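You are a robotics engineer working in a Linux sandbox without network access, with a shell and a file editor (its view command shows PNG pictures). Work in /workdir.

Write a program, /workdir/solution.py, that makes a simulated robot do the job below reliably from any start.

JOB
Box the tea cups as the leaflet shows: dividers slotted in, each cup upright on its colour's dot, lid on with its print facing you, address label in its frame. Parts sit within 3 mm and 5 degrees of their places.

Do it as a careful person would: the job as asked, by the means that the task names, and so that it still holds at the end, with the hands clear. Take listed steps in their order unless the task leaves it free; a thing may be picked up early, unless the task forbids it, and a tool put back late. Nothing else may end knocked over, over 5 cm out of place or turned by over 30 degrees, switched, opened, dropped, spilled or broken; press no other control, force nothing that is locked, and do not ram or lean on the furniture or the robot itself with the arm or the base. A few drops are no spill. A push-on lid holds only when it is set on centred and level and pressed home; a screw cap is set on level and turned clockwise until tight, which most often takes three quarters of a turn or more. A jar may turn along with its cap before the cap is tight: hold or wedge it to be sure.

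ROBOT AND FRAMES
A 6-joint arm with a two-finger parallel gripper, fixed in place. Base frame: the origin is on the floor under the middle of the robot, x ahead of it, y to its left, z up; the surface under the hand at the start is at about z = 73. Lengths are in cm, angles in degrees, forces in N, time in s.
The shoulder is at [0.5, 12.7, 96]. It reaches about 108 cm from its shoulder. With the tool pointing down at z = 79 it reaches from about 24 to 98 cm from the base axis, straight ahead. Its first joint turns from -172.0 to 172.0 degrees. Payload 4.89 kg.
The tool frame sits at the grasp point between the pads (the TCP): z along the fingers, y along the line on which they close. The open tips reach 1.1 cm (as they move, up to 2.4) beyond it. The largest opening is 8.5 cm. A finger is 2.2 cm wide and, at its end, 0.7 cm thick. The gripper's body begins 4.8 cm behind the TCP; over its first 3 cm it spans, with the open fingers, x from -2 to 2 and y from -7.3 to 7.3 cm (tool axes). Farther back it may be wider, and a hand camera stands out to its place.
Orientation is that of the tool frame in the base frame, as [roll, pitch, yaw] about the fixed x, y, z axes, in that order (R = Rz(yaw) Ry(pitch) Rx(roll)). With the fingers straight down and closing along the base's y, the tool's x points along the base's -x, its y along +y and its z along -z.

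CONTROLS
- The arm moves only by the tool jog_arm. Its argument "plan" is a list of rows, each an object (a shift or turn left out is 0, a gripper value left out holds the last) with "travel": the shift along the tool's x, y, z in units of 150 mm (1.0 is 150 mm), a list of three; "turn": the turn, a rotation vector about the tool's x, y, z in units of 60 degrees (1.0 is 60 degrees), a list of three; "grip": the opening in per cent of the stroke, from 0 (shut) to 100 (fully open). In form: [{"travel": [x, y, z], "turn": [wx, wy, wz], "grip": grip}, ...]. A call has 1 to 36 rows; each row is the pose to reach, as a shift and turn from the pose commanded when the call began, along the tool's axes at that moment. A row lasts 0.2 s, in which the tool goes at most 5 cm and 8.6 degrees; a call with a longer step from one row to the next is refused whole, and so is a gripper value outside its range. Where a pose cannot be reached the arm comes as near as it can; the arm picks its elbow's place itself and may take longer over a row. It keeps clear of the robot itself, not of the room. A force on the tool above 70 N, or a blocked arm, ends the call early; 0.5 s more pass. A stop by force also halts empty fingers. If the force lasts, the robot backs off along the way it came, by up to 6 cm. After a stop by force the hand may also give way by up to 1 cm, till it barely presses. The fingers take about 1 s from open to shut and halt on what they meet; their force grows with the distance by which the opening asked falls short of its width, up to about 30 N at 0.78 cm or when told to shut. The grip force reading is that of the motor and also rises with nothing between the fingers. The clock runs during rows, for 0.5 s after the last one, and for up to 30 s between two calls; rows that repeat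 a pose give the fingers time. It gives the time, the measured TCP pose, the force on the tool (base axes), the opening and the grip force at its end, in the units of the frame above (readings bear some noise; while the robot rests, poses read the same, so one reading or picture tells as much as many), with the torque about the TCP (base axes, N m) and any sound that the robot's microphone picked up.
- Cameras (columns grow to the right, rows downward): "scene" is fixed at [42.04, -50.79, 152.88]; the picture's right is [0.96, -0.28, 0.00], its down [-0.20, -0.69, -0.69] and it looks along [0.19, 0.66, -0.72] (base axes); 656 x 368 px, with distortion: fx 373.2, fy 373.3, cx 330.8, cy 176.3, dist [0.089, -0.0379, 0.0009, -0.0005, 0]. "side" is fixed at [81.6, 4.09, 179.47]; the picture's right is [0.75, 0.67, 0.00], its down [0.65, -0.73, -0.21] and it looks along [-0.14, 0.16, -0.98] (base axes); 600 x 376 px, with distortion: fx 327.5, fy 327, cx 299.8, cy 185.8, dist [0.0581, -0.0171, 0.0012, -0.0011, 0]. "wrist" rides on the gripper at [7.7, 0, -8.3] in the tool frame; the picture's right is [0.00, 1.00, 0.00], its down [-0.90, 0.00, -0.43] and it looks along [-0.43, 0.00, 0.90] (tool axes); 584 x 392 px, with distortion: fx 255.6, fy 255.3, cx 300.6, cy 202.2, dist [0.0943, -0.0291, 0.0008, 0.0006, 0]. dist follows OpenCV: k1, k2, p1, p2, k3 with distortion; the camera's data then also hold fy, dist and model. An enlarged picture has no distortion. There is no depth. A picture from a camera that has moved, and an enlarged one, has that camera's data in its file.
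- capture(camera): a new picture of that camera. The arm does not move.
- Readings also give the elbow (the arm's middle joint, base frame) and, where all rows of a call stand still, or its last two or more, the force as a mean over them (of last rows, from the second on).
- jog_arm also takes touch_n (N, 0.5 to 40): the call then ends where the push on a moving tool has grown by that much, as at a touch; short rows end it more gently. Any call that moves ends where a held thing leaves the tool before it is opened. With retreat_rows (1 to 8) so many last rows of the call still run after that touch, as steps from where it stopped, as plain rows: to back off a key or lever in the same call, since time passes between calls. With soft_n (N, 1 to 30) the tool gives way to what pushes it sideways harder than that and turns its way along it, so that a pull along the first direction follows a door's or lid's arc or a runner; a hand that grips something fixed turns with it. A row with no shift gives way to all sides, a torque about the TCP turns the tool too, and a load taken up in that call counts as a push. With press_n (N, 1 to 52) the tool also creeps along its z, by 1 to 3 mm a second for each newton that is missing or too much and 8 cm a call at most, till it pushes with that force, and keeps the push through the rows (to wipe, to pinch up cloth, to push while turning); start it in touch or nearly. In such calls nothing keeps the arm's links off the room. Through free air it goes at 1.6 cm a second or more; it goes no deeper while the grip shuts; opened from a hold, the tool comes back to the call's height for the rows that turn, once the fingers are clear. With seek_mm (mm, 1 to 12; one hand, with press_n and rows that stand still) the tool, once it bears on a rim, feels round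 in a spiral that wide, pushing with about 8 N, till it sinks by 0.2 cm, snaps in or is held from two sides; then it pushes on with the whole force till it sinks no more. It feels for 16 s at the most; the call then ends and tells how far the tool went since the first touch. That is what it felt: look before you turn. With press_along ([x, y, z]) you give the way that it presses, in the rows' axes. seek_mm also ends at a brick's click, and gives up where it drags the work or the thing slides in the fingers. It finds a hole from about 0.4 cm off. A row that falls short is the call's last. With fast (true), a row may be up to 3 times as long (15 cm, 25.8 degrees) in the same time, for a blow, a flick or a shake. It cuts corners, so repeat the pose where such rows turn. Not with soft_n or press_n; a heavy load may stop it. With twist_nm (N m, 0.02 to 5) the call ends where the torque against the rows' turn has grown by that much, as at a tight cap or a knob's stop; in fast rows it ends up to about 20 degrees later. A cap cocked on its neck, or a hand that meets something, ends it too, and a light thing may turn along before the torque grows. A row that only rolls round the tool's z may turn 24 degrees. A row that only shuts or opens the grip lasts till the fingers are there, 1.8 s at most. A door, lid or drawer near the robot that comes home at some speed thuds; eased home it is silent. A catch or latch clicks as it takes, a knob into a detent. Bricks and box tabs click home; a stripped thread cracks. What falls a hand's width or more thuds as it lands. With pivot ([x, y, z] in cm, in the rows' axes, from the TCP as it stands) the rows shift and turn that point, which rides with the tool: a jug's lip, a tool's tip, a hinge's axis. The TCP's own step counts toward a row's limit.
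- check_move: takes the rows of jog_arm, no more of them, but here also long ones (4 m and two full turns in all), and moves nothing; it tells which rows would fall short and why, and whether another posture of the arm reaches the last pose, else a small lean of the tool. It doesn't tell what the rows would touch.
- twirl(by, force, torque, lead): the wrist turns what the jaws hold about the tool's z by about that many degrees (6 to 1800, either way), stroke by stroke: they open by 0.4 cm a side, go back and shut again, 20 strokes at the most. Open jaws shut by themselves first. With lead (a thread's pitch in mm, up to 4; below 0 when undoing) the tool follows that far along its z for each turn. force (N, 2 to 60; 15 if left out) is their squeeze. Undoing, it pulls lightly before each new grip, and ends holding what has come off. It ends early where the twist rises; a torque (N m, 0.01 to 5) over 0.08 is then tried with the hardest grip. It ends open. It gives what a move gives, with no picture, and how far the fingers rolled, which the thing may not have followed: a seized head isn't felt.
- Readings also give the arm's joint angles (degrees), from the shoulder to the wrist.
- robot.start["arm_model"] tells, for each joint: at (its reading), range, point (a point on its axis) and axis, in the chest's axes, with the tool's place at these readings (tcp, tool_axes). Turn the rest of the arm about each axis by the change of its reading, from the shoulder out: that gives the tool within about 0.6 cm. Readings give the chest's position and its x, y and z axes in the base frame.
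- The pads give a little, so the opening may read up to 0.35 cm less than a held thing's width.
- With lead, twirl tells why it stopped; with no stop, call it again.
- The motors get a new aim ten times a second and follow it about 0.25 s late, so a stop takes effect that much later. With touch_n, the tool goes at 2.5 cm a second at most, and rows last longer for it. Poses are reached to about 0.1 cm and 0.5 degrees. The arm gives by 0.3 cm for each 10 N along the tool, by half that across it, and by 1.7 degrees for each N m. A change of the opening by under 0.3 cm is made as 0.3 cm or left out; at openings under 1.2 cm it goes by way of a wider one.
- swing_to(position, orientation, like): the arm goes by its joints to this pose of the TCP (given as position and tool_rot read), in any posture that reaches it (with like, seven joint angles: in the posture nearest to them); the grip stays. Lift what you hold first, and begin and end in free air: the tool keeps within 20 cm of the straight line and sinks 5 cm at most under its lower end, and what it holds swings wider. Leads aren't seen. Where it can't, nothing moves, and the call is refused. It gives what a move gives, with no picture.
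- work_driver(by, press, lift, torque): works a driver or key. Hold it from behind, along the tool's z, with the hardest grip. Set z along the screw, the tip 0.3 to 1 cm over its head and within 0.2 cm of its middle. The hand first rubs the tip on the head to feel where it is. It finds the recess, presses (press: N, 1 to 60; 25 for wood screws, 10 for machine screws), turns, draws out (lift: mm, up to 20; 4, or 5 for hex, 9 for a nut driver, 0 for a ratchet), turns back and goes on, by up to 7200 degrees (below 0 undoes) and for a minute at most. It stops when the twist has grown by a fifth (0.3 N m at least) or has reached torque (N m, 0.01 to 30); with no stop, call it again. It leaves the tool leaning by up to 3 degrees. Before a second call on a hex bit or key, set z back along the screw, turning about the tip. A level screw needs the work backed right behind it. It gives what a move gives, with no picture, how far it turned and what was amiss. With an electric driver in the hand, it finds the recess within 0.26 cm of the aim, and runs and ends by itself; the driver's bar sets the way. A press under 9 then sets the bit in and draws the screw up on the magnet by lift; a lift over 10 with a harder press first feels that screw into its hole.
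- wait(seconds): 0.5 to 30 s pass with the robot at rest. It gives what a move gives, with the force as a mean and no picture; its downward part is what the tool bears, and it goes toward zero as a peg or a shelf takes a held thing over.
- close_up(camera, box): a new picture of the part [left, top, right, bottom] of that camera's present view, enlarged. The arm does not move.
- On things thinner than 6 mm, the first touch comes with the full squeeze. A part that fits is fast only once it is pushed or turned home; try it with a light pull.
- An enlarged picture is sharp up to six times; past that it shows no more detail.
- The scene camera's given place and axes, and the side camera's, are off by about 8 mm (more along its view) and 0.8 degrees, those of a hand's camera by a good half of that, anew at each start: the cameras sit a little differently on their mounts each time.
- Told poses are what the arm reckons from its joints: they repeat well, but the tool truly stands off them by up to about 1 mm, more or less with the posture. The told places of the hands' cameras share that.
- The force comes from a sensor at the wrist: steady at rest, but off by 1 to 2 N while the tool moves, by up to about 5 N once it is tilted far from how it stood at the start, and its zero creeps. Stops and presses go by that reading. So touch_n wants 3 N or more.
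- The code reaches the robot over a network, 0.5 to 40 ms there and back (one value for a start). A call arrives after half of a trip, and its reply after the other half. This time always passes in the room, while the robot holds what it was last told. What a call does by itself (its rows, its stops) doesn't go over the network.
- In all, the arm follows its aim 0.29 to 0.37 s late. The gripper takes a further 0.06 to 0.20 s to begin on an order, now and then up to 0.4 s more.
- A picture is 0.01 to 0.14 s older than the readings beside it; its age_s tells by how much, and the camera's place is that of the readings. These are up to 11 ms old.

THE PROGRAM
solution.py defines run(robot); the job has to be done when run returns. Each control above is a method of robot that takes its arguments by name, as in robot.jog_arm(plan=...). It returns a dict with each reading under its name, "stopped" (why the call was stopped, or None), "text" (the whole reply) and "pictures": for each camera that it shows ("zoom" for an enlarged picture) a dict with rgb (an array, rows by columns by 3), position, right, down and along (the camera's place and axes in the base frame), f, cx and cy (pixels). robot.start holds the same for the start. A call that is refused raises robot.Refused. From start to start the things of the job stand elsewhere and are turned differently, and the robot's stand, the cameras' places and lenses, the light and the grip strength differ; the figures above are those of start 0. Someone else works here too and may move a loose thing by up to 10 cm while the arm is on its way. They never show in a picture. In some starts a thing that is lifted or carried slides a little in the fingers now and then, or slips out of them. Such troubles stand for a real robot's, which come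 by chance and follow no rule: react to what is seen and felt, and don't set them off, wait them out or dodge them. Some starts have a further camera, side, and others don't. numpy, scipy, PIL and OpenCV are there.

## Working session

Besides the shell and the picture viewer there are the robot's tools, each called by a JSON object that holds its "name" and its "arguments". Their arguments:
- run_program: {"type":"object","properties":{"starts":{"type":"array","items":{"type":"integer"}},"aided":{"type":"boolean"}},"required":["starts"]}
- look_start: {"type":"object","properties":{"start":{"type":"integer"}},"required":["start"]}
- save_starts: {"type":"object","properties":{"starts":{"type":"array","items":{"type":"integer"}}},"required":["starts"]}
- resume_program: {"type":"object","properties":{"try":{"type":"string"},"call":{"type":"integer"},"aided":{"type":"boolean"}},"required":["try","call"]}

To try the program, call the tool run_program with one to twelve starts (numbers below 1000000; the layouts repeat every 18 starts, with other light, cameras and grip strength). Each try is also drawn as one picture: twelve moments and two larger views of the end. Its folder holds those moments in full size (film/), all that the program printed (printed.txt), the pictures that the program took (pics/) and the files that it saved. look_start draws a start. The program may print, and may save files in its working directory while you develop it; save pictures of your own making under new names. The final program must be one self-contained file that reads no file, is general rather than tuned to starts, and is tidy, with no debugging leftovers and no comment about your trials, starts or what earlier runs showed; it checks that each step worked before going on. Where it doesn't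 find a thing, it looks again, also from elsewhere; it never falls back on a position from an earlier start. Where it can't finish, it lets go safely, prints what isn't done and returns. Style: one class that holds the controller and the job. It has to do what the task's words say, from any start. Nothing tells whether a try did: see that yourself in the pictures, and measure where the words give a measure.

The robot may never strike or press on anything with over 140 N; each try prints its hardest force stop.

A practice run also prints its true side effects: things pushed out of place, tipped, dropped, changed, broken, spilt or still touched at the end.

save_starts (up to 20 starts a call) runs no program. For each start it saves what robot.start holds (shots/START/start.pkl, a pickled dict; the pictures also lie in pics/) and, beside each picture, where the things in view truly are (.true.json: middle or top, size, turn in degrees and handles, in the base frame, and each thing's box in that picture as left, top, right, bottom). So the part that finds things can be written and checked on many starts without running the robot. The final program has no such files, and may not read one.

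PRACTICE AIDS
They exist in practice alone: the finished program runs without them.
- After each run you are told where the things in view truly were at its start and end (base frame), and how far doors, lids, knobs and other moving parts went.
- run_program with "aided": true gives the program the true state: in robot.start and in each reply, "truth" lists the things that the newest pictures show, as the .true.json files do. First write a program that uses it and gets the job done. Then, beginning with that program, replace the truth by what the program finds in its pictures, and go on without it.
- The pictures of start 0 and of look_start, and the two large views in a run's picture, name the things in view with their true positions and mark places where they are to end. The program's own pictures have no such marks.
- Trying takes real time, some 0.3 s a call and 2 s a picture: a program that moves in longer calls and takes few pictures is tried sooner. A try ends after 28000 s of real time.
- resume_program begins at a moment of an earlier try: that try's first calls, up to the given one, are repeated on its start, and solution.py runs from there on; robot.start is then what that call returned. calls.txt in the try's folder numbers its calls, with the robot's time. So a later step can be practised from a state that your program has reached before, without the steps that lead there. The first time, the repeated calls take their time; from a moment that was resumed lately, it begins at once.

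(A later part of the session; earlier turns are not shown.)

```bash
cd /workdir && cat src/12_fit.py
```

```text
def shows(view, points):
    """Whether the points lie in the picture and clear of the fingers."""
    local = (np.asarray(points, float) - view.place) @ view.axes
    across, down = (local[..., k] / np.maximum(local[..., 2], 1e-3) for k in (0, 1))
    return in_picture(view, points) & ((down < 0.08 + 0.006 * view.opening) | (np.abs(across) < view.opening / 24))


def light(rgb):
    return np.log(rgb + 12)


def slope(values, step, order=1, blur=0.7):
    """A derivative along each row of samples, per pixel; the samples lie step pixels apart."""
    return ndimage.gaussian_filter1d(values, blur / step, 1, order=order, mode="nearest") / step ** order


def any_edge(rgb, step, _scale=None):
    return np.linalg.norm(slope(light(rgb), step), axis=-1)


def rising_edge(rgb, step, _scale):
    return slope(np.sqrt(rgb.max(-1)), step) / 4


def paper_edge(rgb, step, _scale):
    white = rgb.min(-1)
    return -2 * slope(white, step) / (white.max(1, keepdims=True) + 12)


def gold_line(rgb, step, scale):
    """How clearly the frame's line runs through each sample, at scale pixels to the centimetre."""
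    blur = max(0.8, 0.4 * FRAME_LINE * scale)
    return -slope(np.sqrt(np.maximum(rgb[..., 1] - 0.6 * rgb[..., 2], 0) + 4) / 3, step, 2, blur) * blur ** 2


def fit_outline(views, model, state, reaches, response=any_edge, weights=None):
    """Fit a model's edges to the pictures. The model gives points and tangents for a state and a view.

    Returns the state and the share of the model's visible points that found an edge where the fit puts it.
    """
    start = state = np.array(state, float)
    weights = np.full(len(state), 0.05) if weights is None else np.asarray(weights)
    for reach in reaches:
        marks, count = [], 0
        for view in views:
            points, tangents = model(state, view)
            index = np.flatnonzero(shows(view, points))
            if len(index) < 3:
                continue
            pixels = project(view, points[index])
            normals = (project(view, points[index] + 0.01 * tangents[index]) - pixels)[:, ::-1] * [-1, 1]
            normals /= np.linalg.norm(normals, axis=1, keepdims=True) + 1e-12
            scale = view.focal[0] / np.median((points[index] - view.place) @ view.axes[:, 2])
            span = max(reach * scale, 1.2)
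            offsets = np.linspace(-1, 1, 81) * (span + 3 + 0.15 * scale)
            rays = (pixels[:, None] + normals[:, None] * offsets[None, :, None]).astype(np.float32)
            rgb = cv2.remap(view.rgb, rays[..., 0], rays[..., 1], cv2.INTER_CUBIC, borderMode=cv2.BORDER_REPLICATE)
            inside = np.abs(offsets) <= span
            shift, strength = peak_offsets(
                response(np.clip(rgb, 0, 255), offsets[1] - offsets[0], scale)[:, inside], offsets[inside])
            found = (strength > 0.04) & (np.abs(shift) < 0.95 * span)
            marks.append((view, index[found], (pixels + normals * shift[:, None])[found], normals[found], scale))
            count += len(index)
        if count == 0 or sum(len(mark[1]) for mark in marks) < 2 * len(state):
            return state, 0.0

        def misfit(state):
            return np.concatenate([np.sum((project(view, model(state, view)[0][index]) - pixels) * normals, 1) / scale
                                   for view, index, pixels, normals, scale in marks] + [weights * (state - start)])

        fit = least_squares(misfit, state, loss="cauchy", f_scale=reach / 5)
        state = fit.x
    limits = np.concatenate([np.full(len(mark[1]), max(0.05, 0.6 / mark[4])) for mark in marks])
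    return state, np.sum(np.abs(fit.fun[:len(limits)]) < limits) / count


def edge_field(rgb):
    """The direction of the edges in a picture as doubled angles, of length near 1 where an edge is clear."""
    logs = ndimage.gaussian_filter(light(rgb), (0.8, 0.8, 0))
    slopes = np.gradient(logs, axis=0) + 1j * np.gradient(logs, axis=1)
    return np.sum(slopes ** 2, -1) / (np.sum(np.abs(slopes) ** 2, -1) + 0.04 ** 2)


def peaks(score, least, spacing):
    """Indices of the local maxima above the least score, the highest first."""
    found = np.argwhere((score == ndimage.maximum_filter(score, spacing)) & (score > least))
    return sorted(map(tuple, found), key=lambda index: -score[index])


def bore_outline(centre, axes=np.eye(3)):
    rays = circle(48) @ axes.T
    return centre + rays * CUP_BORE, np.cross(axes[:, 2], rays)


def blend(views, grid, feature, margin=0.0):
    """A feature of the pictures on a level grid, averaged over the views with most weight on the steepest."""
    total, seen = 0.0, 1e-3
    size = 2 * int(margin / (grid[1, 0, 0] - grid[0, 0, 0])) + 1
    for view in views:
        clear = ndimage.uniform_filter(np.float32(shows(view, grid)), size, mode="nearest") > 0.9
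        weight = clear * ((view.place[2] - grid[0, 0, 2]) / np.linalg.norm(grid - view.place, axis=-1)) ** 3
        total, seen = total + weight * feature(sample(view, grid)), seen + weight
    return total / seen


def match(grid, radius, yaws, *layers):
    """Slide a turning template over the grid. A layer is a feature map and its weights at (along, across).

    An edge field counts as 1 on edges across the yaw and -1 on edges along it.
    Returns the best score at each place and the yaw that gave it.
    """
    offsets = radii(radius, grid[1, 0, 0] - grid[0, 0, 0])
    best, best_yaw = np.full(grid.shape[:2], -np.inf), np.zeros(grid.shape[:2])
    for yaw in yaws:
        spin = np.exp(-1j * np.radians(yaw))
        local = offsets * spin
        score = sum(cv2.filter2D(np.float32((feature * spin ** 2).real if np.iscomplexobj(feature) else feature), -1,
                                 np.float32(weights(local.real, local.imag)), borderType=cv2.BORDER_CONSTANT)
                    for feature, weights in layers)
        best_yaw[score > best] = yaw
        best = np.maximum(best, score)
    return best, best_yaw


def mean_over(mask):
    return mask / np.sum(mask)


def outside(along, across, half):
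    """The distance beyond a rectangle's outline; below 0 within it."""
    return np.maximum(np.abs(along) - half[0], np.abs(across) - half[1])


def tinted(rgb, middle, spread, least):
    """From 0 to 1, how surely a colour has about that hue and at least that saturation."""
    return (np.clip((saturation(rgb) - least) / 0.1, 0, 1)
            * np.clip((spread - np.abs(wrap(hue(rgb) - middle))) / 8, 0, 1))


def card_brown(rgb):
    return tinted(rgb, 32, 24, 0.15)


def gold(rgb):
    return tinted(rgb, 40, 28, 0.2)


def maroon(rgb):
    return tinted(rgb, 350, 24, 0.2)


def thin_lines(rgb):
    """From 0 to 1, how clearly a thin bright line of the dividers' colour runs through each sample."""
    logs = light(rgb[..., 0])
    xx, xy, yy = (ndimage.gaussian_filter(logs, 1.3, order=order) for order in ((2, 0), (1, 1), (0, 2)))
    on_lid = ndimage.grey_opening(maroon(rgb), 3)
    return np.clip((np.hypot(xx - yy, 2 * xy) - xx - yy) / 0.08, 0, 1) * card_brown(rgb) * (1 - ndimage.maximum_filter(on_lid, 9))


def find_dividers(views, centre, half, length, yaws=range(0, 180, 2)):
    """Standing dividers of this length whose top edges lie at the centre's height, the clearest first."""
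    grid = level_grid(centre, half, 0.12)

    def weights(along, across):
        strip, past = np.exp(-(across / 0.16) ** 2), np.abs(along) - length / 2
        return mean_over(strip * (past < 0)) - 0.5 * mean_over(strip * (past > 0.2) * (past < 1.5))

    score, yaw = match(grid, length / 2 + 1.5, yaws, (blend(views, grid, thin_lines), weights))
    return [SimpleNamespace(place=grid[index], yaw=yaw[index], length=length, score=score[index])
            for index in peaks(score, 0.3, int(6 / 0.12))]


def find_lid(views, centre, half):
    """The lid whose top lies at the centre's height; its yaw points from the handle to the frame."""
    grid = level_grid(centre, half, 0.25)

    def top(along, across):
        beyond = outside(along, across, LID_HALF)
        return mean_over(beyond < 0) - 0.5 * mean_over((beyond > 0.2) * (beyond < 1.5))

    def frame(along, across):
        beyond = np.abs(outside(along - FRAME_AT, across, FRAME_HALF))
        return mean_over(beyond < 0.25) - mean_over((beyond > 0.5) * (beyond < 1.0))

    golden = blend(views, grid, gold)
    score, yaw = match(grid, 17, range(0, 360, 3), (np.maximum(blend(views, grid, maroon), golden), top), (golden, frame))
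    index = np.unravel_index(np.argmax(score), score.shape)
    return SimpleNamespace(place=grid[index], yaw=yaw[index], score=score[index])


def find_label(views, centre, half):
    """The label lying at the centre's height; its yaw is the way its text reads."""
    grid = level_grid(centre, half, 0.15)

    def paper(rgb):
        logs = light(rgb.min(-1))
        sheet = ndimage.grey_closing(logs, 7)
        return np.clip((logs - ndimage.minimum_filter(sheet, 9)) / 0.25, 0, 1) * (saturation(rgb) < 0.2)

    def ink(rgb):
        logs = light(rgb.max(-1))
        return np.clip((ndimage.grey_closing(logs, 7) - logs) / 0.4, 0, 1)

    def margin(along, across):
        beyond = outside(along, across, LABEL_HALF)
        return mean_over((beyond < -0.08) * (beyond > -0.4)) - mean_over((beyond > 0.1) * (beyond < 0.45))

    def barcode(along, across):
        return mean_over(outside(along, across + 1.4, (2.5, 0.45)) < 0) - mean_over(np.abs(outside(along, across, LABEL_HALF)) < 0.3)

    score, yaw = match(grid, 5.2, range(0, 360, 4), (blend(views, grid, paper), margin), (blend(views, grid, ink), barcode))
    index = np.unravel_index(np.argmax(score), score.shape)
    return SimpleNamespace(place=grid[index], yaw=yaw[index], score=score[index])


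def find_leaflet(views, centre, half):
    """The middle of the leaflet's lower edge, which lies at the centre's height, and the way it leans back."""
    grid = level_grid(centre, half, 0.25)

    def brighter(rgb):
        return np.clip(ndimage.gaussian_filter(light(rgb.min(-1)), 1, order=(1, 0)) / 0.06, -1, 1)

    def foot(along, across):
        strip, past = np.exp(-(along / 0.3) ** 2), np.abs(across) - LEAFLET_WIDTH / 2
        return mean_over(strip * (past < 0)) - 0.3 * mean_over(strip * (past > 0.3) * (past < 3))

    score, yaw = match(grid, LEAFLET_WIDTH / 2 + 3, np.arange(-20, 20.1, 1), (blend(views, grid, brighter), foot))
    index = np.unravel_index(np.argmax(score), score.shape)
    up, side, _ = (turn(Z, yaw[index]) @ turn(Y, -LEAFLET_LEAN)).T
    ys = np.arange(-50, 50, 0.2)
    sheet = grid[index] + np.arange(1, 12)[:, None, None] * up + ys[:, None] * side
    rise = sum(np.mean(np.clip(slope(light(sample(view, sheet).min(-1)), 1, blur=2) / 0.06, -1, 1) * shows(view, sheet), 0)
               for view in views)
    width = round(LEAFLET_WIDTH / 0.2)
    middle = ys[np.argmax(rise[:-width] - rise[width:])] + LEAFLET_WIDTH / 2
    return SimpleNamespace(place=grid[index] + side * middle, yaw=yaw[index], score=score[index])


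def find_cups(views, centre, half):
    """Upright cups whose rims lie at the centre's height, the clearest first."""
    grid = level_grid(centre, half, 0.1)
    offsets = radii(CUP_RADIUS + 0.3, 0.1)
    ring = sum(np.exp(-((np.abs(offsets) - radius) / 0.1) ** 2) for radius in (CUP_BORE, CUP_RADIUS))
    kernel = mean_over(ring) * np.exp(-2j * np.angle(offsets))
    score = blend(views, grid, lambda rgb: fftconvolve(edge_field(rgb), kernel, "same").real, 1.8)
    cups = []
    for index in peaks(score, 0.57, 35):
        watching = [view for view in views if shows(view, bore_outline(grid[index])[0]).mean() > 0.8]
        place, share = fit_outline(watching, lambda p, _: bore_outline(at_height(p, centre[2])), grid[index][:2],
                                   (0.25, 0.12), rising_edge)
        place = at_height(place, centre[2])
        if share > 0.3:
            inside = place + circle(24)[None] * np.array([1.3, 1.6, 1.9])[:, None, None]
            colour = colour_name(np.array([sample(view, inside) for view in watching]))
            cups.append(SimpleNamespace(place=place, axis=Z, colour=colour, share=share, score=score[index]))
    return cups


def cup_outline(rim, axis, view):
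    """Points and tangents on the silhouette of a cup."""
    side = np.cross(axis, view.place - rim)
    side /= np.linalg.norm(side)
    arc = np.linspace(0.3, np.pi - 0.3, 14)
    profiles = [(np.linspace(0.2, CUP_WAIST - 0.1, 12), np.full(12, CUP_RADIUS)),
                np.linspace((CUP_WAIST, CUP_RADIUS), (CUP_HEIGHT, CUP_FOOT), 6)[1:-1].T]
    curves = [rim - np.outer(depths, axis) + np.outer(widths, side) * sign for depths, widths in profiles for sign in (1, -1)]
    for end, radius, out in ((rim, CUP_RADIUS, axis), (rim - axis * CUP_HEIGHT, CUP_FOOT, -axis)):
        bulge = np.cross(axis, side) * np.sign((view.place - end) @ out)
        curves.append(end + radius * (np.outer(np.cos(arc), side) + np.outer(np.sin(arc), bulge)))
    return np.concatenate(curves), np.concatenate([np.gradient(curve, axis=0) for curve in curves])


def upright(cup):
    return cup.axis[2] > 0.95


def cup_middle(cup):
    return cup.place - cup.axis * CUP_HEIGHT / 2


def fit_fallen_cup(views, middle, yaw):
    """The cup that lies about there, with its mouth whichever way along the yaw fits better; None if none does."""
    def pose(state):
        axis = turn(Z, state[3]) @ turn(Y, state[4]) @ X
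        return state[:3] + axis * CUP_HEIGHT / 2, axis

    views = sorted((view for view in views if shows(view, middle + circle(8) * 3).all()),
                   key=lambda view: np.linalg.norm(view.place - middle))[:5]
    state, share = max((fit_outline(views, lambda state, view: cup_outline(*pose(state), view), [*middle, way, 0],
                                    (0.8, 0.4, 0.2), any_edge, [0.05, 0.05, 0.3, 0.003, 0.02])
                        for way in (yaw, yaw + 180)), key=lambda fit: fit[1])
    if share < 0.5:
        return None
    rim, axis = pose(state)
    top = state[:3] + np.linspace(-2, 2, 9)[:, None, None] * axis + circle(6) * 0.8 + Z * 1.6
    return SimpleNamespace(place=rim, axis=axis, colour=colour_name(np.array([sample(view, top) for view in views])),
                           share=share)


def find_fallen_cups(views, centre, half):
    """Places at the centre's height, and yaws, where something like a cup lies on its side; the clearest first."""
    grid = level_grid(centre, half, 0.15)

    def outline(along, across):
        sides = np.exp(-((np.abs(across) - CUP_RADIUS) / 0.25) ** 2) * (np.abs(along) < 2.5)
        ends = np.exp(-((np.abs(along) - CUP_HEIGHT / 2) / 0.5) ** 2) * (np.abs(across) < 1.3)
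        return 0.7 * mean_over(ends) - mean_over(sides)

    score, yaw = match(grid, 5, range(0, 180, 6), (blend(views, grid, edge_field, 0.6), outline))
    return [(grid[index], yaw[index], score[index]) for index in peaks(score, 0.8, 20)]


def rectangle(half, step=0.25, inset=0.35):
    """Points on the outline of a level rectangle, with their anticlockwise tangents."""
    points, tangents = [], []
    for quarter in range(4):
        out, ahead = turn(Z, 90 * quarter)[:, :2].T
        span = half[1 - quarter % 2] - inset
        for t in np.linspace(-span, span, int(2 * span / step)):
            points.append(out * half[quarter % 2] + ahead * t)
            tangents.append(ahead)
    return np.array(points), np.array(tangents)


def placed(outline, place, axes):
    return place + outline[0] @ axes.T, outline[1] @ axes.T


def fit_level(views, outline, thing, reaches, response):
    """The place and yaw at which a level outline fits the pictures, starting from the thing's; its size may give a little."""
    height = thing.place[2]
    state, share = fit_outline(views, lambda p, _: placed(outline, at_height(p, height), turn(Z, p[2]) * p[3]),
                               [*thing.place[:2], thing.yaw, 1], reaches, response, [0.05, 0.05, 0.005, 5])
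    return SimpleNamespace(place=at_height(state, height), yaw=state[2], share=share * (abs(state[3] - 1) < 0.04))


def frame_outline():
    """The line of the gold frame, from the middle of the lid's top."""
    points, tangents = rectangle(FRAME_HALF)
    return points + X * FRAME_AT, tangents


def hand_points(opening):
    """Points on the hand's surface, in the tool frame."""
    half, tip = opening / 2, tip_reach(opening)
    profile = np.array([(3.75, 0, -10), (2.0, 0, -7.8), (2.0, 0, -4.8), (2.0, half + 0.4, -1.8), (1.1, half, -1.6),
                        (1.1, half, tip), (1.1, half + 0.7, tip), (1.1, half + 1.3, tip - 0.8), (1.4, half + 1.3, -1.2),
                        (1.4, half + 3.2, -2.2), (2.0, max(half + 3.7, 6.2), -5.5), (2.0, 7.3, -7.8), (3.75, 3.75, -10)])
    camera = np.array([(3.75, 1.5, -9.3), (6.3, 1.5, -9.3), (8.8, 1.5, -8.2), (9.8, 1.5, -10.6), (7.3, 1.5, -11.7)])
    cable = np.array([(-2.0, 1.5, -8.2), (-5.7, 1.5, -8.2), (-5.7, 1.5, -12.0)])

    def dense(corners):
        return np.concatenate([np.linspace(a, b, 4)[:-1] for a, b in zip(corners, corners[1:])] + [corners[-1:]])

    return np.concatenate([dense(profile) * (x, y, 1) for x in (-1, 0, 1) for y in (-1, 1)]
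                          + [dense(part) * (1, y, 1) for part in (camera, cable) for y in (-1, 0, 1)])


def pinching(yaw, elevation):
    """Tool axes that point along the yaw and down by the elevation, with one finger over the other."""
    return turn(Z, yaw) @ turn(Y, elevation - 90) @ facing(90)


def measure_divider(view, divider):
    """The divider's place and yaw from a picture taken nearly in its plane, or None where it is not there."""
    along, across, _ = turn(Z, divider.yaw).T
    half = divider.length / 2
    ts, ss = np.arange(-half + 0.2, half - 0.1, 0.1), np.arange(-50, 51) * 0.025
    pixel = np.linalg.norm(divider.place - view.place) / view.focal[0]
    rgb = sample(view, divider.place + ts[:, None, None] * along + ss[None, :, None] * across)
    edges = np.minimum(any_edge(rgb, 0.025 / pixel), 0.3)
    tops = np.sqrt(np.roll(edges, 6, 1) * np.roll(edges, -6, 1)) * card_brown(rgb) * light(rgb[..., 0])
    ends = np.arange(-36, 37) / 2
    first, last = (grid[..., None] for grid in np.meshgrid(ends, ends, indexing="ij"))
    columns = 50 + first + (last - first) * (ts + half) / (2 * half)
    score = ndimage.map_coordinates(tops, [np.arange(len(ts)) + 0 * columns, columns], order=1).mean(-1)
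    first, last = ends[list(np.unravel_index(np.argmax(score), score.shape))] * 0.025
    yaw = divider.yaw + np.degrees((last - first) / (2 * half))
    place, along = divider.place + across * (first + last) / 2, turn(Z, yaw) @ X

    # Its place along that line comes from the long one's notches, or from the short one's end away from the camera.
    offsets = np.arange(-60, 61) * 0.025
    rgb = sample(view, place + along * np.add.outer(NOTCHES if divider.length == LONG else [half], offsets)[..., None])
    if divider.length == LONG:
        marks = slope(light(rgb[..., 0]), 0.025, 2, 0.15) / 200
    else:
        brown = card_brown(rgb)
        marks = any_edge(rgb, 0.025 / pixel) * np.maximum(np.roll(brown, 8, 1) - np.roll(brown, -8, 1), 0)
    (shift,), (strength,) = peak_offsets(marks.sum(0)[None, 10:-10], offsets[10:-10])
    if score.max() < 0.4 or strength < 0.04:
        return None
    return SimpleNamespace(place=place + along * shift, yaw=yaw, length=divider.length, score=score.max(), strength=strength)


def fit_lid(views, lid, reaches):
    """The lid's pose, fitted to the line of its frame from a guess; None where the pictures don't bear it out."""
    outline = frame_outline()

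    def pose(state):
        return lid.place + lid.axes @ state[:3], lid.axes @ turn(state[3:], 1)

    state, share = fit_outline(views, lambda state, _: placed(outline, *pose(state)), np.zeros(6), reaches, gold_line,
                               [0.05, 0.05, 0.05, 0.02, 0.01, 0.01])
    place, axes = pose(state)
    return SimpleNamespace(place=place, axes=axes, yaw=heading(axes[:, 0]), share=share) if share > 0.6 else None


def label_path(middle, yaw):
    """Tool poses that bend the pinched label down to this place while its far edge rests where it is to end."""
    along, axes = turn(Z, yaw) @ X, pinching(yaw, LABEL_SLANT)
    far = np.linspace(LABEL_SLANT, 0, 12)
    slopes = np.radians([np.append(far, [0, 0]), np.append((LABEL_SLANT + 2 * far) / 3, [15, 10])])
    folds = middle + along * LABEL_HALF[0] + LABEL_THIRD * (
        np.outer(np.sin(slopes).sum(0), Z) - np.outer(np.cos(slopes).sum(0), along))
    return [(fold - axes[:, 2] * (tip_reach(0) + LABEL_THIRD - LABEL_PINCH), axes) for fold in folds]


def fit_label(view, near, thirds=(-1, 0, 1)):
    """The level label near a place and yaw, fitted by the outline of these thirds; None where it is not seen."""
    points, tangents = rectangle(LABEL_HALF, 0.15, 0.25)
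    part = np.isin(np.round(points[:, 0] / LABEL_THIRD), thirds)
    label = fit_level([view], (points[part], tangents[part]), near, (1.0, 0.6, 0.3, 0.12), paper_edge)
    margin = label.place + (points[part] * 0.9) @ turn(Z, label.yaw).T
    return label if label.share > 0.7 and colour_name(sample(view, margin[None])) == "white" else None
```

```bash
cd /workdir && cat src/20_ctrl.py
```

```text
class Trouble(Exception):
    """A step did not work."""


class CupBoxer:
    """The arm's controller and the packing job."""

    def __init__(self, robot):
        self.robot = robot
        self.reading = robot.start
        self.aim, self.aim_axes = self.pose()
        self.mount = np.zeros(6)
        self.balance = np.ones(3)
        self.table = TABLE_ABOUT
        self.box = self.box_axes = self.box_yaw = self.dot_colours = None
        self.lid = self.label = self.leaflet = self.ground = self.load = None
        self.cups, self.dividers, self.racks = [], [], []
        self.measure_arm(robot.start)

    # ---------------------------------------------------------------- the arm

    def measure_arm(self, start):
        """Link lengths from the arm's model."""
        model = start["arm_model"]
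        points, axes = np.array(model["point"]), np.array(model["axis"])
        side = axes[1]

        def in_plane(vector):
            return np.linalg.norm(vector - side * (vector @ side))

        wrist = points[5] + axes[5] * ((points[6] - points[5]) @ axes[5])
        self.arm = SimpleNamespace(
            shoulder=np.array(start["chest position"]) + points[0],
            length=in_plane(points[3] - points[1]) + in_plane(points[4] - points[3]),
            offset=(wrist - points[0]) @ side,
            link=np.linalg.norm(wrist - points[5]),
            tool=np.linalg.norm(np.array(model["tcp"]) - wrist))

    def posture(self, place, axes):
        """How the arm stands for a pose: the reach left over, the last joint's angle and the wrist's joints."""
        arm = self.arm
        wrist = place - axes[:, 2] * arm.tool
        out = wrist - arm.shoulder
        side = turn(Z, heading(out) - np.degrees(np.arcsin(min(1.0, arm.offset / flat(out))))) @ Y
        link = np.cross(axes[:, 2], side)
        link /= np.linalg.norm(link)
        bend = wrist - link * arm.link
        forearm = bend - side * arm.offset
        roll = np.degrees(np.arctan2(axes[:, 1] @ link, -axes[:, 0] @ link))
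        return SimpleNamespace(spare=arm.length - np.linalg.norm(forearm - arm.shoulder), roll=roll,
                               joints=np.array([wrist, bend, (bend + forearm) / 2, forearm]))

    def reaches(self, place, axes, spare=0.3):
        posture = self.posture(place, axes)
        return posture.spare > spare and abs(posture.roll) < ROLL_LIMIT

    def within_reach(self, place, axes, spare=1.0):
        """The place, drawn toward the robot as far as the arm needs."""
        place = np.array(place, float)
        inward = at_height(self.arm.shoulder - place, 0)
        inward /= np.linalg.norm(inward)
        for _ in range(200):
            if self.posture(place, axes).spare > spare:
                break
            place += inward * 0.25
        return place

    def pose(self):
        return (np.array(self.reading["position"], float),
                Rotation.from_euler("xyz", self.reading["tool_rot"], degrees=True).as_matrix())

    def follow(self, poses, opening=None, free=True, **options):
        """Run through the poses, one to a row. Returns why the arm stopped early, or None."""
        while poses:
            rows = []
            for place, axes in poses[:36]:
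                rotation = turn_vector(self.aim_axes.T @ axes)
                if np.linalg.norm(rotation) > 140:
                    break
                rows.append({"travel": (self.aim_axes.T @ (place - self.aim) / 15).tolist(),
                             "turn": (rotation / 60).tolist()})
            if opening is not None:
                rows[0]["grip"] = float(np.clip(100 * opening / STROKE, 0, 100))
            self.reading = self.robot.jog_arm(plan=rows, **options)
            self.aim, self.aim_axes = poses[len(rows) - 1]
            poses = poses[len(rows):]
            place, axes = self.pose()
            twist = turn_vector(axes @ self.aim_axes.T)
            miss = max(np.linalg.norm(place - self.aim) / 0.25, np.linalg.norm(twist) / 0.7)
            stop = self.reading["stopped"] or (free and miss > 3 and "the arm fell short")
            if stop or free:
                # The rows count from the robot's own aim, so the aim kept here is eased toward the readings.
                trust = 1.0 if stop or miss > 1 else 0.2
                self.aim = self.aim + trust * (place - self.aim)
                self.aim_axes = turn(twist, trust) @ self.aim_axes
            self.check_load()
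            if stop:
                return stop
        return None

    def holds(self, width):
        return width - min(0.45, width / 2) < self.reading["opening"] < width + 0.3 and self.reading["finger_force"] > 5

    def check_load(self):
        """Raise a trouble if the thing that should be in the jaws is gone."""
        if self.load and not self.holds(self.load.width):
            load, self.load = self.load, None
            self.set_jaws(0)
            if not self.holds(load.width):
                raise Trouble(f"{load.name} slipped out of the fingers")
            self.load = load

    def line(self, start, start_axes, place, axes, step):
        """Poses along a straight line; the tool rolls the way round that its last joint allows."""
        swing = turn_vector(rotation_onto(start_axes[:, 2], axes[:, 2]))
        roll = turn_vector((turn(swing, 1) @ start_axes).T @ axes)[2]
        joint_roll = self.posture(place, axes).roll - self.posture(start, start_axes).roll
        roll = joint_roll + wrap(roll - joint_roll)
        count = int(np.ceil(max(np.linalg.norm(place - start) / step,
                                np.hypot(roll, np.linalg.norm(swing)) / min(8.0, 3 * step + 2), 1)))
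        return [(start + (place - start) * t, turn(swing, t) @ start_axes @ turn(Z, roll * t))
                for t in np.arange(1, count + 1) / count]

    def move(self, place, axes=None, opening=None, step=CARRY_STEP):
        """Go straight through free air."""
        poses = self.line(self.aim, self.aim_axes, place, self.aim_axes if axes is None else axes, step)
        self.go(poses, opening)

    def go(self, poses, opening=None):
        stop = self.follow(poses + poses[-1:], opening)
        if stop:
            raise Trouble(f"a move ended early: {stop}")

    def home_in(self, place, axes):
        """Go to a pose nearby and take out what the arm is left off by."""
        for _ in range(3):
            self.move(place, axes, step=0.5)
            at, turned = self.pose()
            if np.linalg.norm(at - place) < 0.05 and np.linalg.norm(turn_vector(turned.T @ axes)) < 0.16:
                break
            self.aim, self.aim_axes = at, turned

    def travel(self, place, axes, height, opening=None):
        """Rise to this height over the table, cross over in front of the leaflet and come down to the pose."""
        start = at_height(self.aim, max(self.table + height, self.aim[2]))
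        end = at_height(place, max(self.table + height, place[2]))
        corners = [(start, self.aim_axes), (end, axes), (place, axes)]
        if self.leaflet and (flat(end - start) > 6 or np.linalg.norm(turn_vector(axes.T @ self.aim_axes)) > 10):
            corners[1:1] = [(self.before_leaflet(*corner), corner[1]) for corner in corners[:2]]
        poses = [(self.aim, self.aim_axes)]
        for corner in corners:
            if np.linalg.norm(corner[0] - poses[-1][0]) > 0.01 or not np.allclose(corner[1], poses[-1][1]):
                poses += self.line(*poses[-1], *corner, CARRY_STEP if self.load else FREE_STEP)
        self.go([(self.within_reach(p, a, 0.1), a) for p, a in poses[1:] or poses], opening)

    def before_leaflet(self, place, axes):
        """The place, drawn toward the robot till the hand can turn there without meeting the leaflet's plane."""
        points = np.array([place - Z * 7, place, place - axes[:, 2] * 8.5, *self.posture(place, axes).joints])
        gaps = self.over_leaflet(points) - [2.5, 6, 11, 8, 8, 8, 8]
        return place + X * min(0.0, gaps.min()) / np.sin(np.radians(LEAFLET_LEAN))

    def over_leaflet(self, points):
        return (points - self.leaflet.place) @ turn(Z, self.leaflet.yaw) @ turn(Y, -LEAFLET_LEAN) @ Z

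    def lower(self, place, force=4, step=0.4):
        """Go to the place until the tool touches. Returns how far above it the tool ends."""
        self.follow(self.line(self.aim, self.aim_axes, place, self.aim_axes, step), touch_n=force, free=False)
        return self.pose()[0][2] - place[2]

    def set_jaws(self, opening):
        self.follow([(self.aim, self.aim_axes)] * 3, opening, free=False)

    def grip(self, place, width, name, askew=0.0):
        """Come down to the place and close the jaws on a thing of this width.

        A thing that may sit askew, and so much wider, is raised a little so that the pads can square it up.
        """
        if self.lower(place, force=5, step=0.5) > 0.3:
            raise Trouble(f"the fingers met something above {name}")
        opening = self.reading["opening"]
        self.set_jaws(0)
        if askew and width - 0.45 < self.reading["opening"] < width + askew:
            self.aim = self.pose()[0]
            self.move(self.aim + Z, step=0.2)
        if not self.holds(width):
            self.lower(place)
            self.set_jaws(opening)
            raise Trouble(f"the jaws missed {name}")
        self.load = SimpleNamespace(name=name, width=width, place=place, axes=self.aim_axes)

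    def release(self, play=1.3):
        """Open the jaws by the play and rise clear of what they held."""
        self.load = None
        self.set_jaws(self.reading["opening"] + play)
        self.move(self.within_reach(self.aim + Z * 4.5, self.aim_axes, 0.1), step=1.5)

    def slide_in(self, place, axes, enough):
        """Lower the held part from just over its place till it is within enough of it, nudging it past rims."""
        for x, y, twist in NUDGES:
            goal = place + axes @ [x, y, 0]
            self.home_in(at_height(goal, self.aim[2]), turn(Z, twist) @ axes)
            if self.lower(goal - Z * 0.15, step=0.15) < enough:
                return
            self.move(self.aim + Z * 0.8, step=0.4)
        raise Trouble(f"{self.load.name} does not go into its place")

    def push_down(self, top, force):
        """Push with the shut fingertips on a surface that belongs at top. Returns how far above that it ends."""
        place = top + Z * tip_reach(0)
        self.travel(place + Z * 3.2, facing(self.box_yaw + 45), place[2] + 3.2 - self.table, 0)
        return self.lower(place - Z * 0.8, force, 0.3) - 0.8

    def stand_clear(self):
        """Put a held thing back where it was taken, let go and rise."""
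        with suppress(Trouble):
            if self.load:
                self.travel(self.load.place + Z * 4, self.load.axes, self.aim[2] - self.table + 7)
                self.slide_in(self.load.place, self.load.axes, 1.2)
        with suppress(Trouble):
            if self.load:
                self.release()
            self.move(self.within_reach(at_height(self.aim, max(self.aim[2], self.table + 16)), self.aim_axes, 0.1))

    # ---------------------------------------------------------------- the cameras

    def look(self):
        picture = self.robot.capture(camera="wrist")["pictures"]["wrist"]
        view = make_view(picture, self.mount, self.reading["opening"])
        view.rgb /= self.balance
        return view

    def viewpoint(self, target, distance, yaw=0.0, pitch=0.0, above=0.0):
        """The pose from which the wrist camera has the target at this distance, so many degrees above its middle."""
        axes = facing(yaw, pitch)
        sight = axes @ turn(Y, above - CAMERA_TILT) @ Z
        return target - sight * distance - axes @ CAMERA_AT, axes

    def look_at(self, target, distance, yaw=0.0, pitch=0.0, above=0.0):
        """Look from that viewpoint, or from the nearest one that is in reach and clear, with the jaws open."""
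        for pitch in np.arange(pitch, -46, -5):
            place, axes = self.viewpoint(target, distance, yaw, pitch, above)
            if flat(self.within_reach(place, axes) - place) < 0.1 * distance:
                break
        place = self.within_reach(place, axes)
        while self.leaflet and self.room(place, axes, STROKE) < 1.5:
            place = self.within_reach(place + Z - X / 2, axes)
        self.travel(place, axes, 18, STROKE)
        return self.look()

    # ---------------------------------------------------------------- the box

    def in_box(self, point):
        return self.box + np.asarray(point, float) @ self.box_axes.T

    def box_guesses(self):
        """Places where a picture shows something like the dots, the clearest first; then from further viewpoints."""
        views = [make_view(picture) for picture in self.robot.start["pictures"].values()]
        for y in (None, 10, -25, 40, -50):
            if y is not None:
                self.travel(np.array([60, y, self.table + 45]), facing(), 35, STROKE)
                views = [self.look()]
            guesses = [find_dot_grid(view, [72, 0], (40, 70)) for view in views]
            for score, centre, yaw in sorted(guesses, key=lambda guess: -guess[0]):
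                if score > 5.5:
                    yield centre, yaw

    def find_box(self):
        for centre, yaw in self.box_guesses():
            place, axes = self.viewpoint(centre, 38, 0, 12)
            self.travel(self.within_reach(place, axes), axes, 30, STROKE)
            score, centre, yaw = find_dot_grid(self.look(), centre, 25)
            if score > 6 and self.calibrate(centre, yaw):
                return
        raise Trouble("the box was not found")

    def calibrate(self, centre, yaw):
        """Fit the box's pose and the wrist camera's mounting to the dots, seen from several sides."""
        views = [self.look_at(centre, distance, side, pitch, 4) for side, pitch, distance in (
            (45, 15, 28), (90, 22, 33), (90, -8, 31), (0, 12, 25), (-45, 15, 28), (-90, 22, 33), (-90, -8, 31))]
        views += [self.look_at(centre + Y * y, 30, 0, 16, 4) for y in (-15, 15)]
        guesses = [find_dot_grid(view, centre, 16) for view in views]
        dots = [middle + CELLS @ turn(Z, turned).T for _, middle, turned in guesses]
        state = np.concatenate([np.zeros(6), centre, [0, 0, yaw]])

        def layout(state):
            for view in views:
                remount(view, state[:6])
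            return state[6:9] + CELLS @ turn(state[9:], 1).T

        for reach in (0.6, 0.3):
            seen = [(view, cell, find_dot(view, dot, reach)) for view, guess in zip(views, dots)
                    for cell, dot in enumerate(guess)]
            seen = [(view, cell, project(view, dot)) for view, cell, dot in seen if dot is not None]
            if len(seen) < 25:
                return False

            def misfit(state):
                model = layout(state)
                return np.concatenate([project(view, model[cell]) - pixel for view, cell, pixel in seen]
                                      + [0.2 * state[:6], 0.3 * state[9:11]])

            fit = least_squares(misfit, state, loss="cauchy" if reach < 0.5 else "soft_l1", f_scale=0.4)
            state = fit.x
            dots = [layout(state)] * len(views)
        if len({cell for _, cell, _ in seen}) < len(CELLS) or np.median(np.abs(fit.fun)) > 0.5:
            return False
        self.mount, self.box, self.box_yaw, self.box_axes = state[:6], state[6:9], state[11], turn(Z, state[11])
        self.table = self.box[2] - FLOOR
        pixels = np.concatenate([view.rgb[::4, ::4].reshape(-1, 3) for view in views]) + 1
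        self.balance = self.balance * np.median(pixels / pixels.mean(1, keepdims=True), axis=0)
        self.dot_colours = [self.dot_colour([view for view, c, _ in seen if c == cell], dots[0][cell])
                            for cell in range(len(CELLS))]
        return True

    @staticmethod
    def dot_colour(views, dot):
        """The dot's colour, taken against the floor round it."""
        points = dot + circle(16)[None] * np.array([0.5, 0.9, 1.8])[:, None, None]
        colours = [sample(view, points) for view in views]
        return colour_name(np.array([200 * rgb[:2] / np.median(rgb[2] + 1, axis=0) for rgb in colours]))
```

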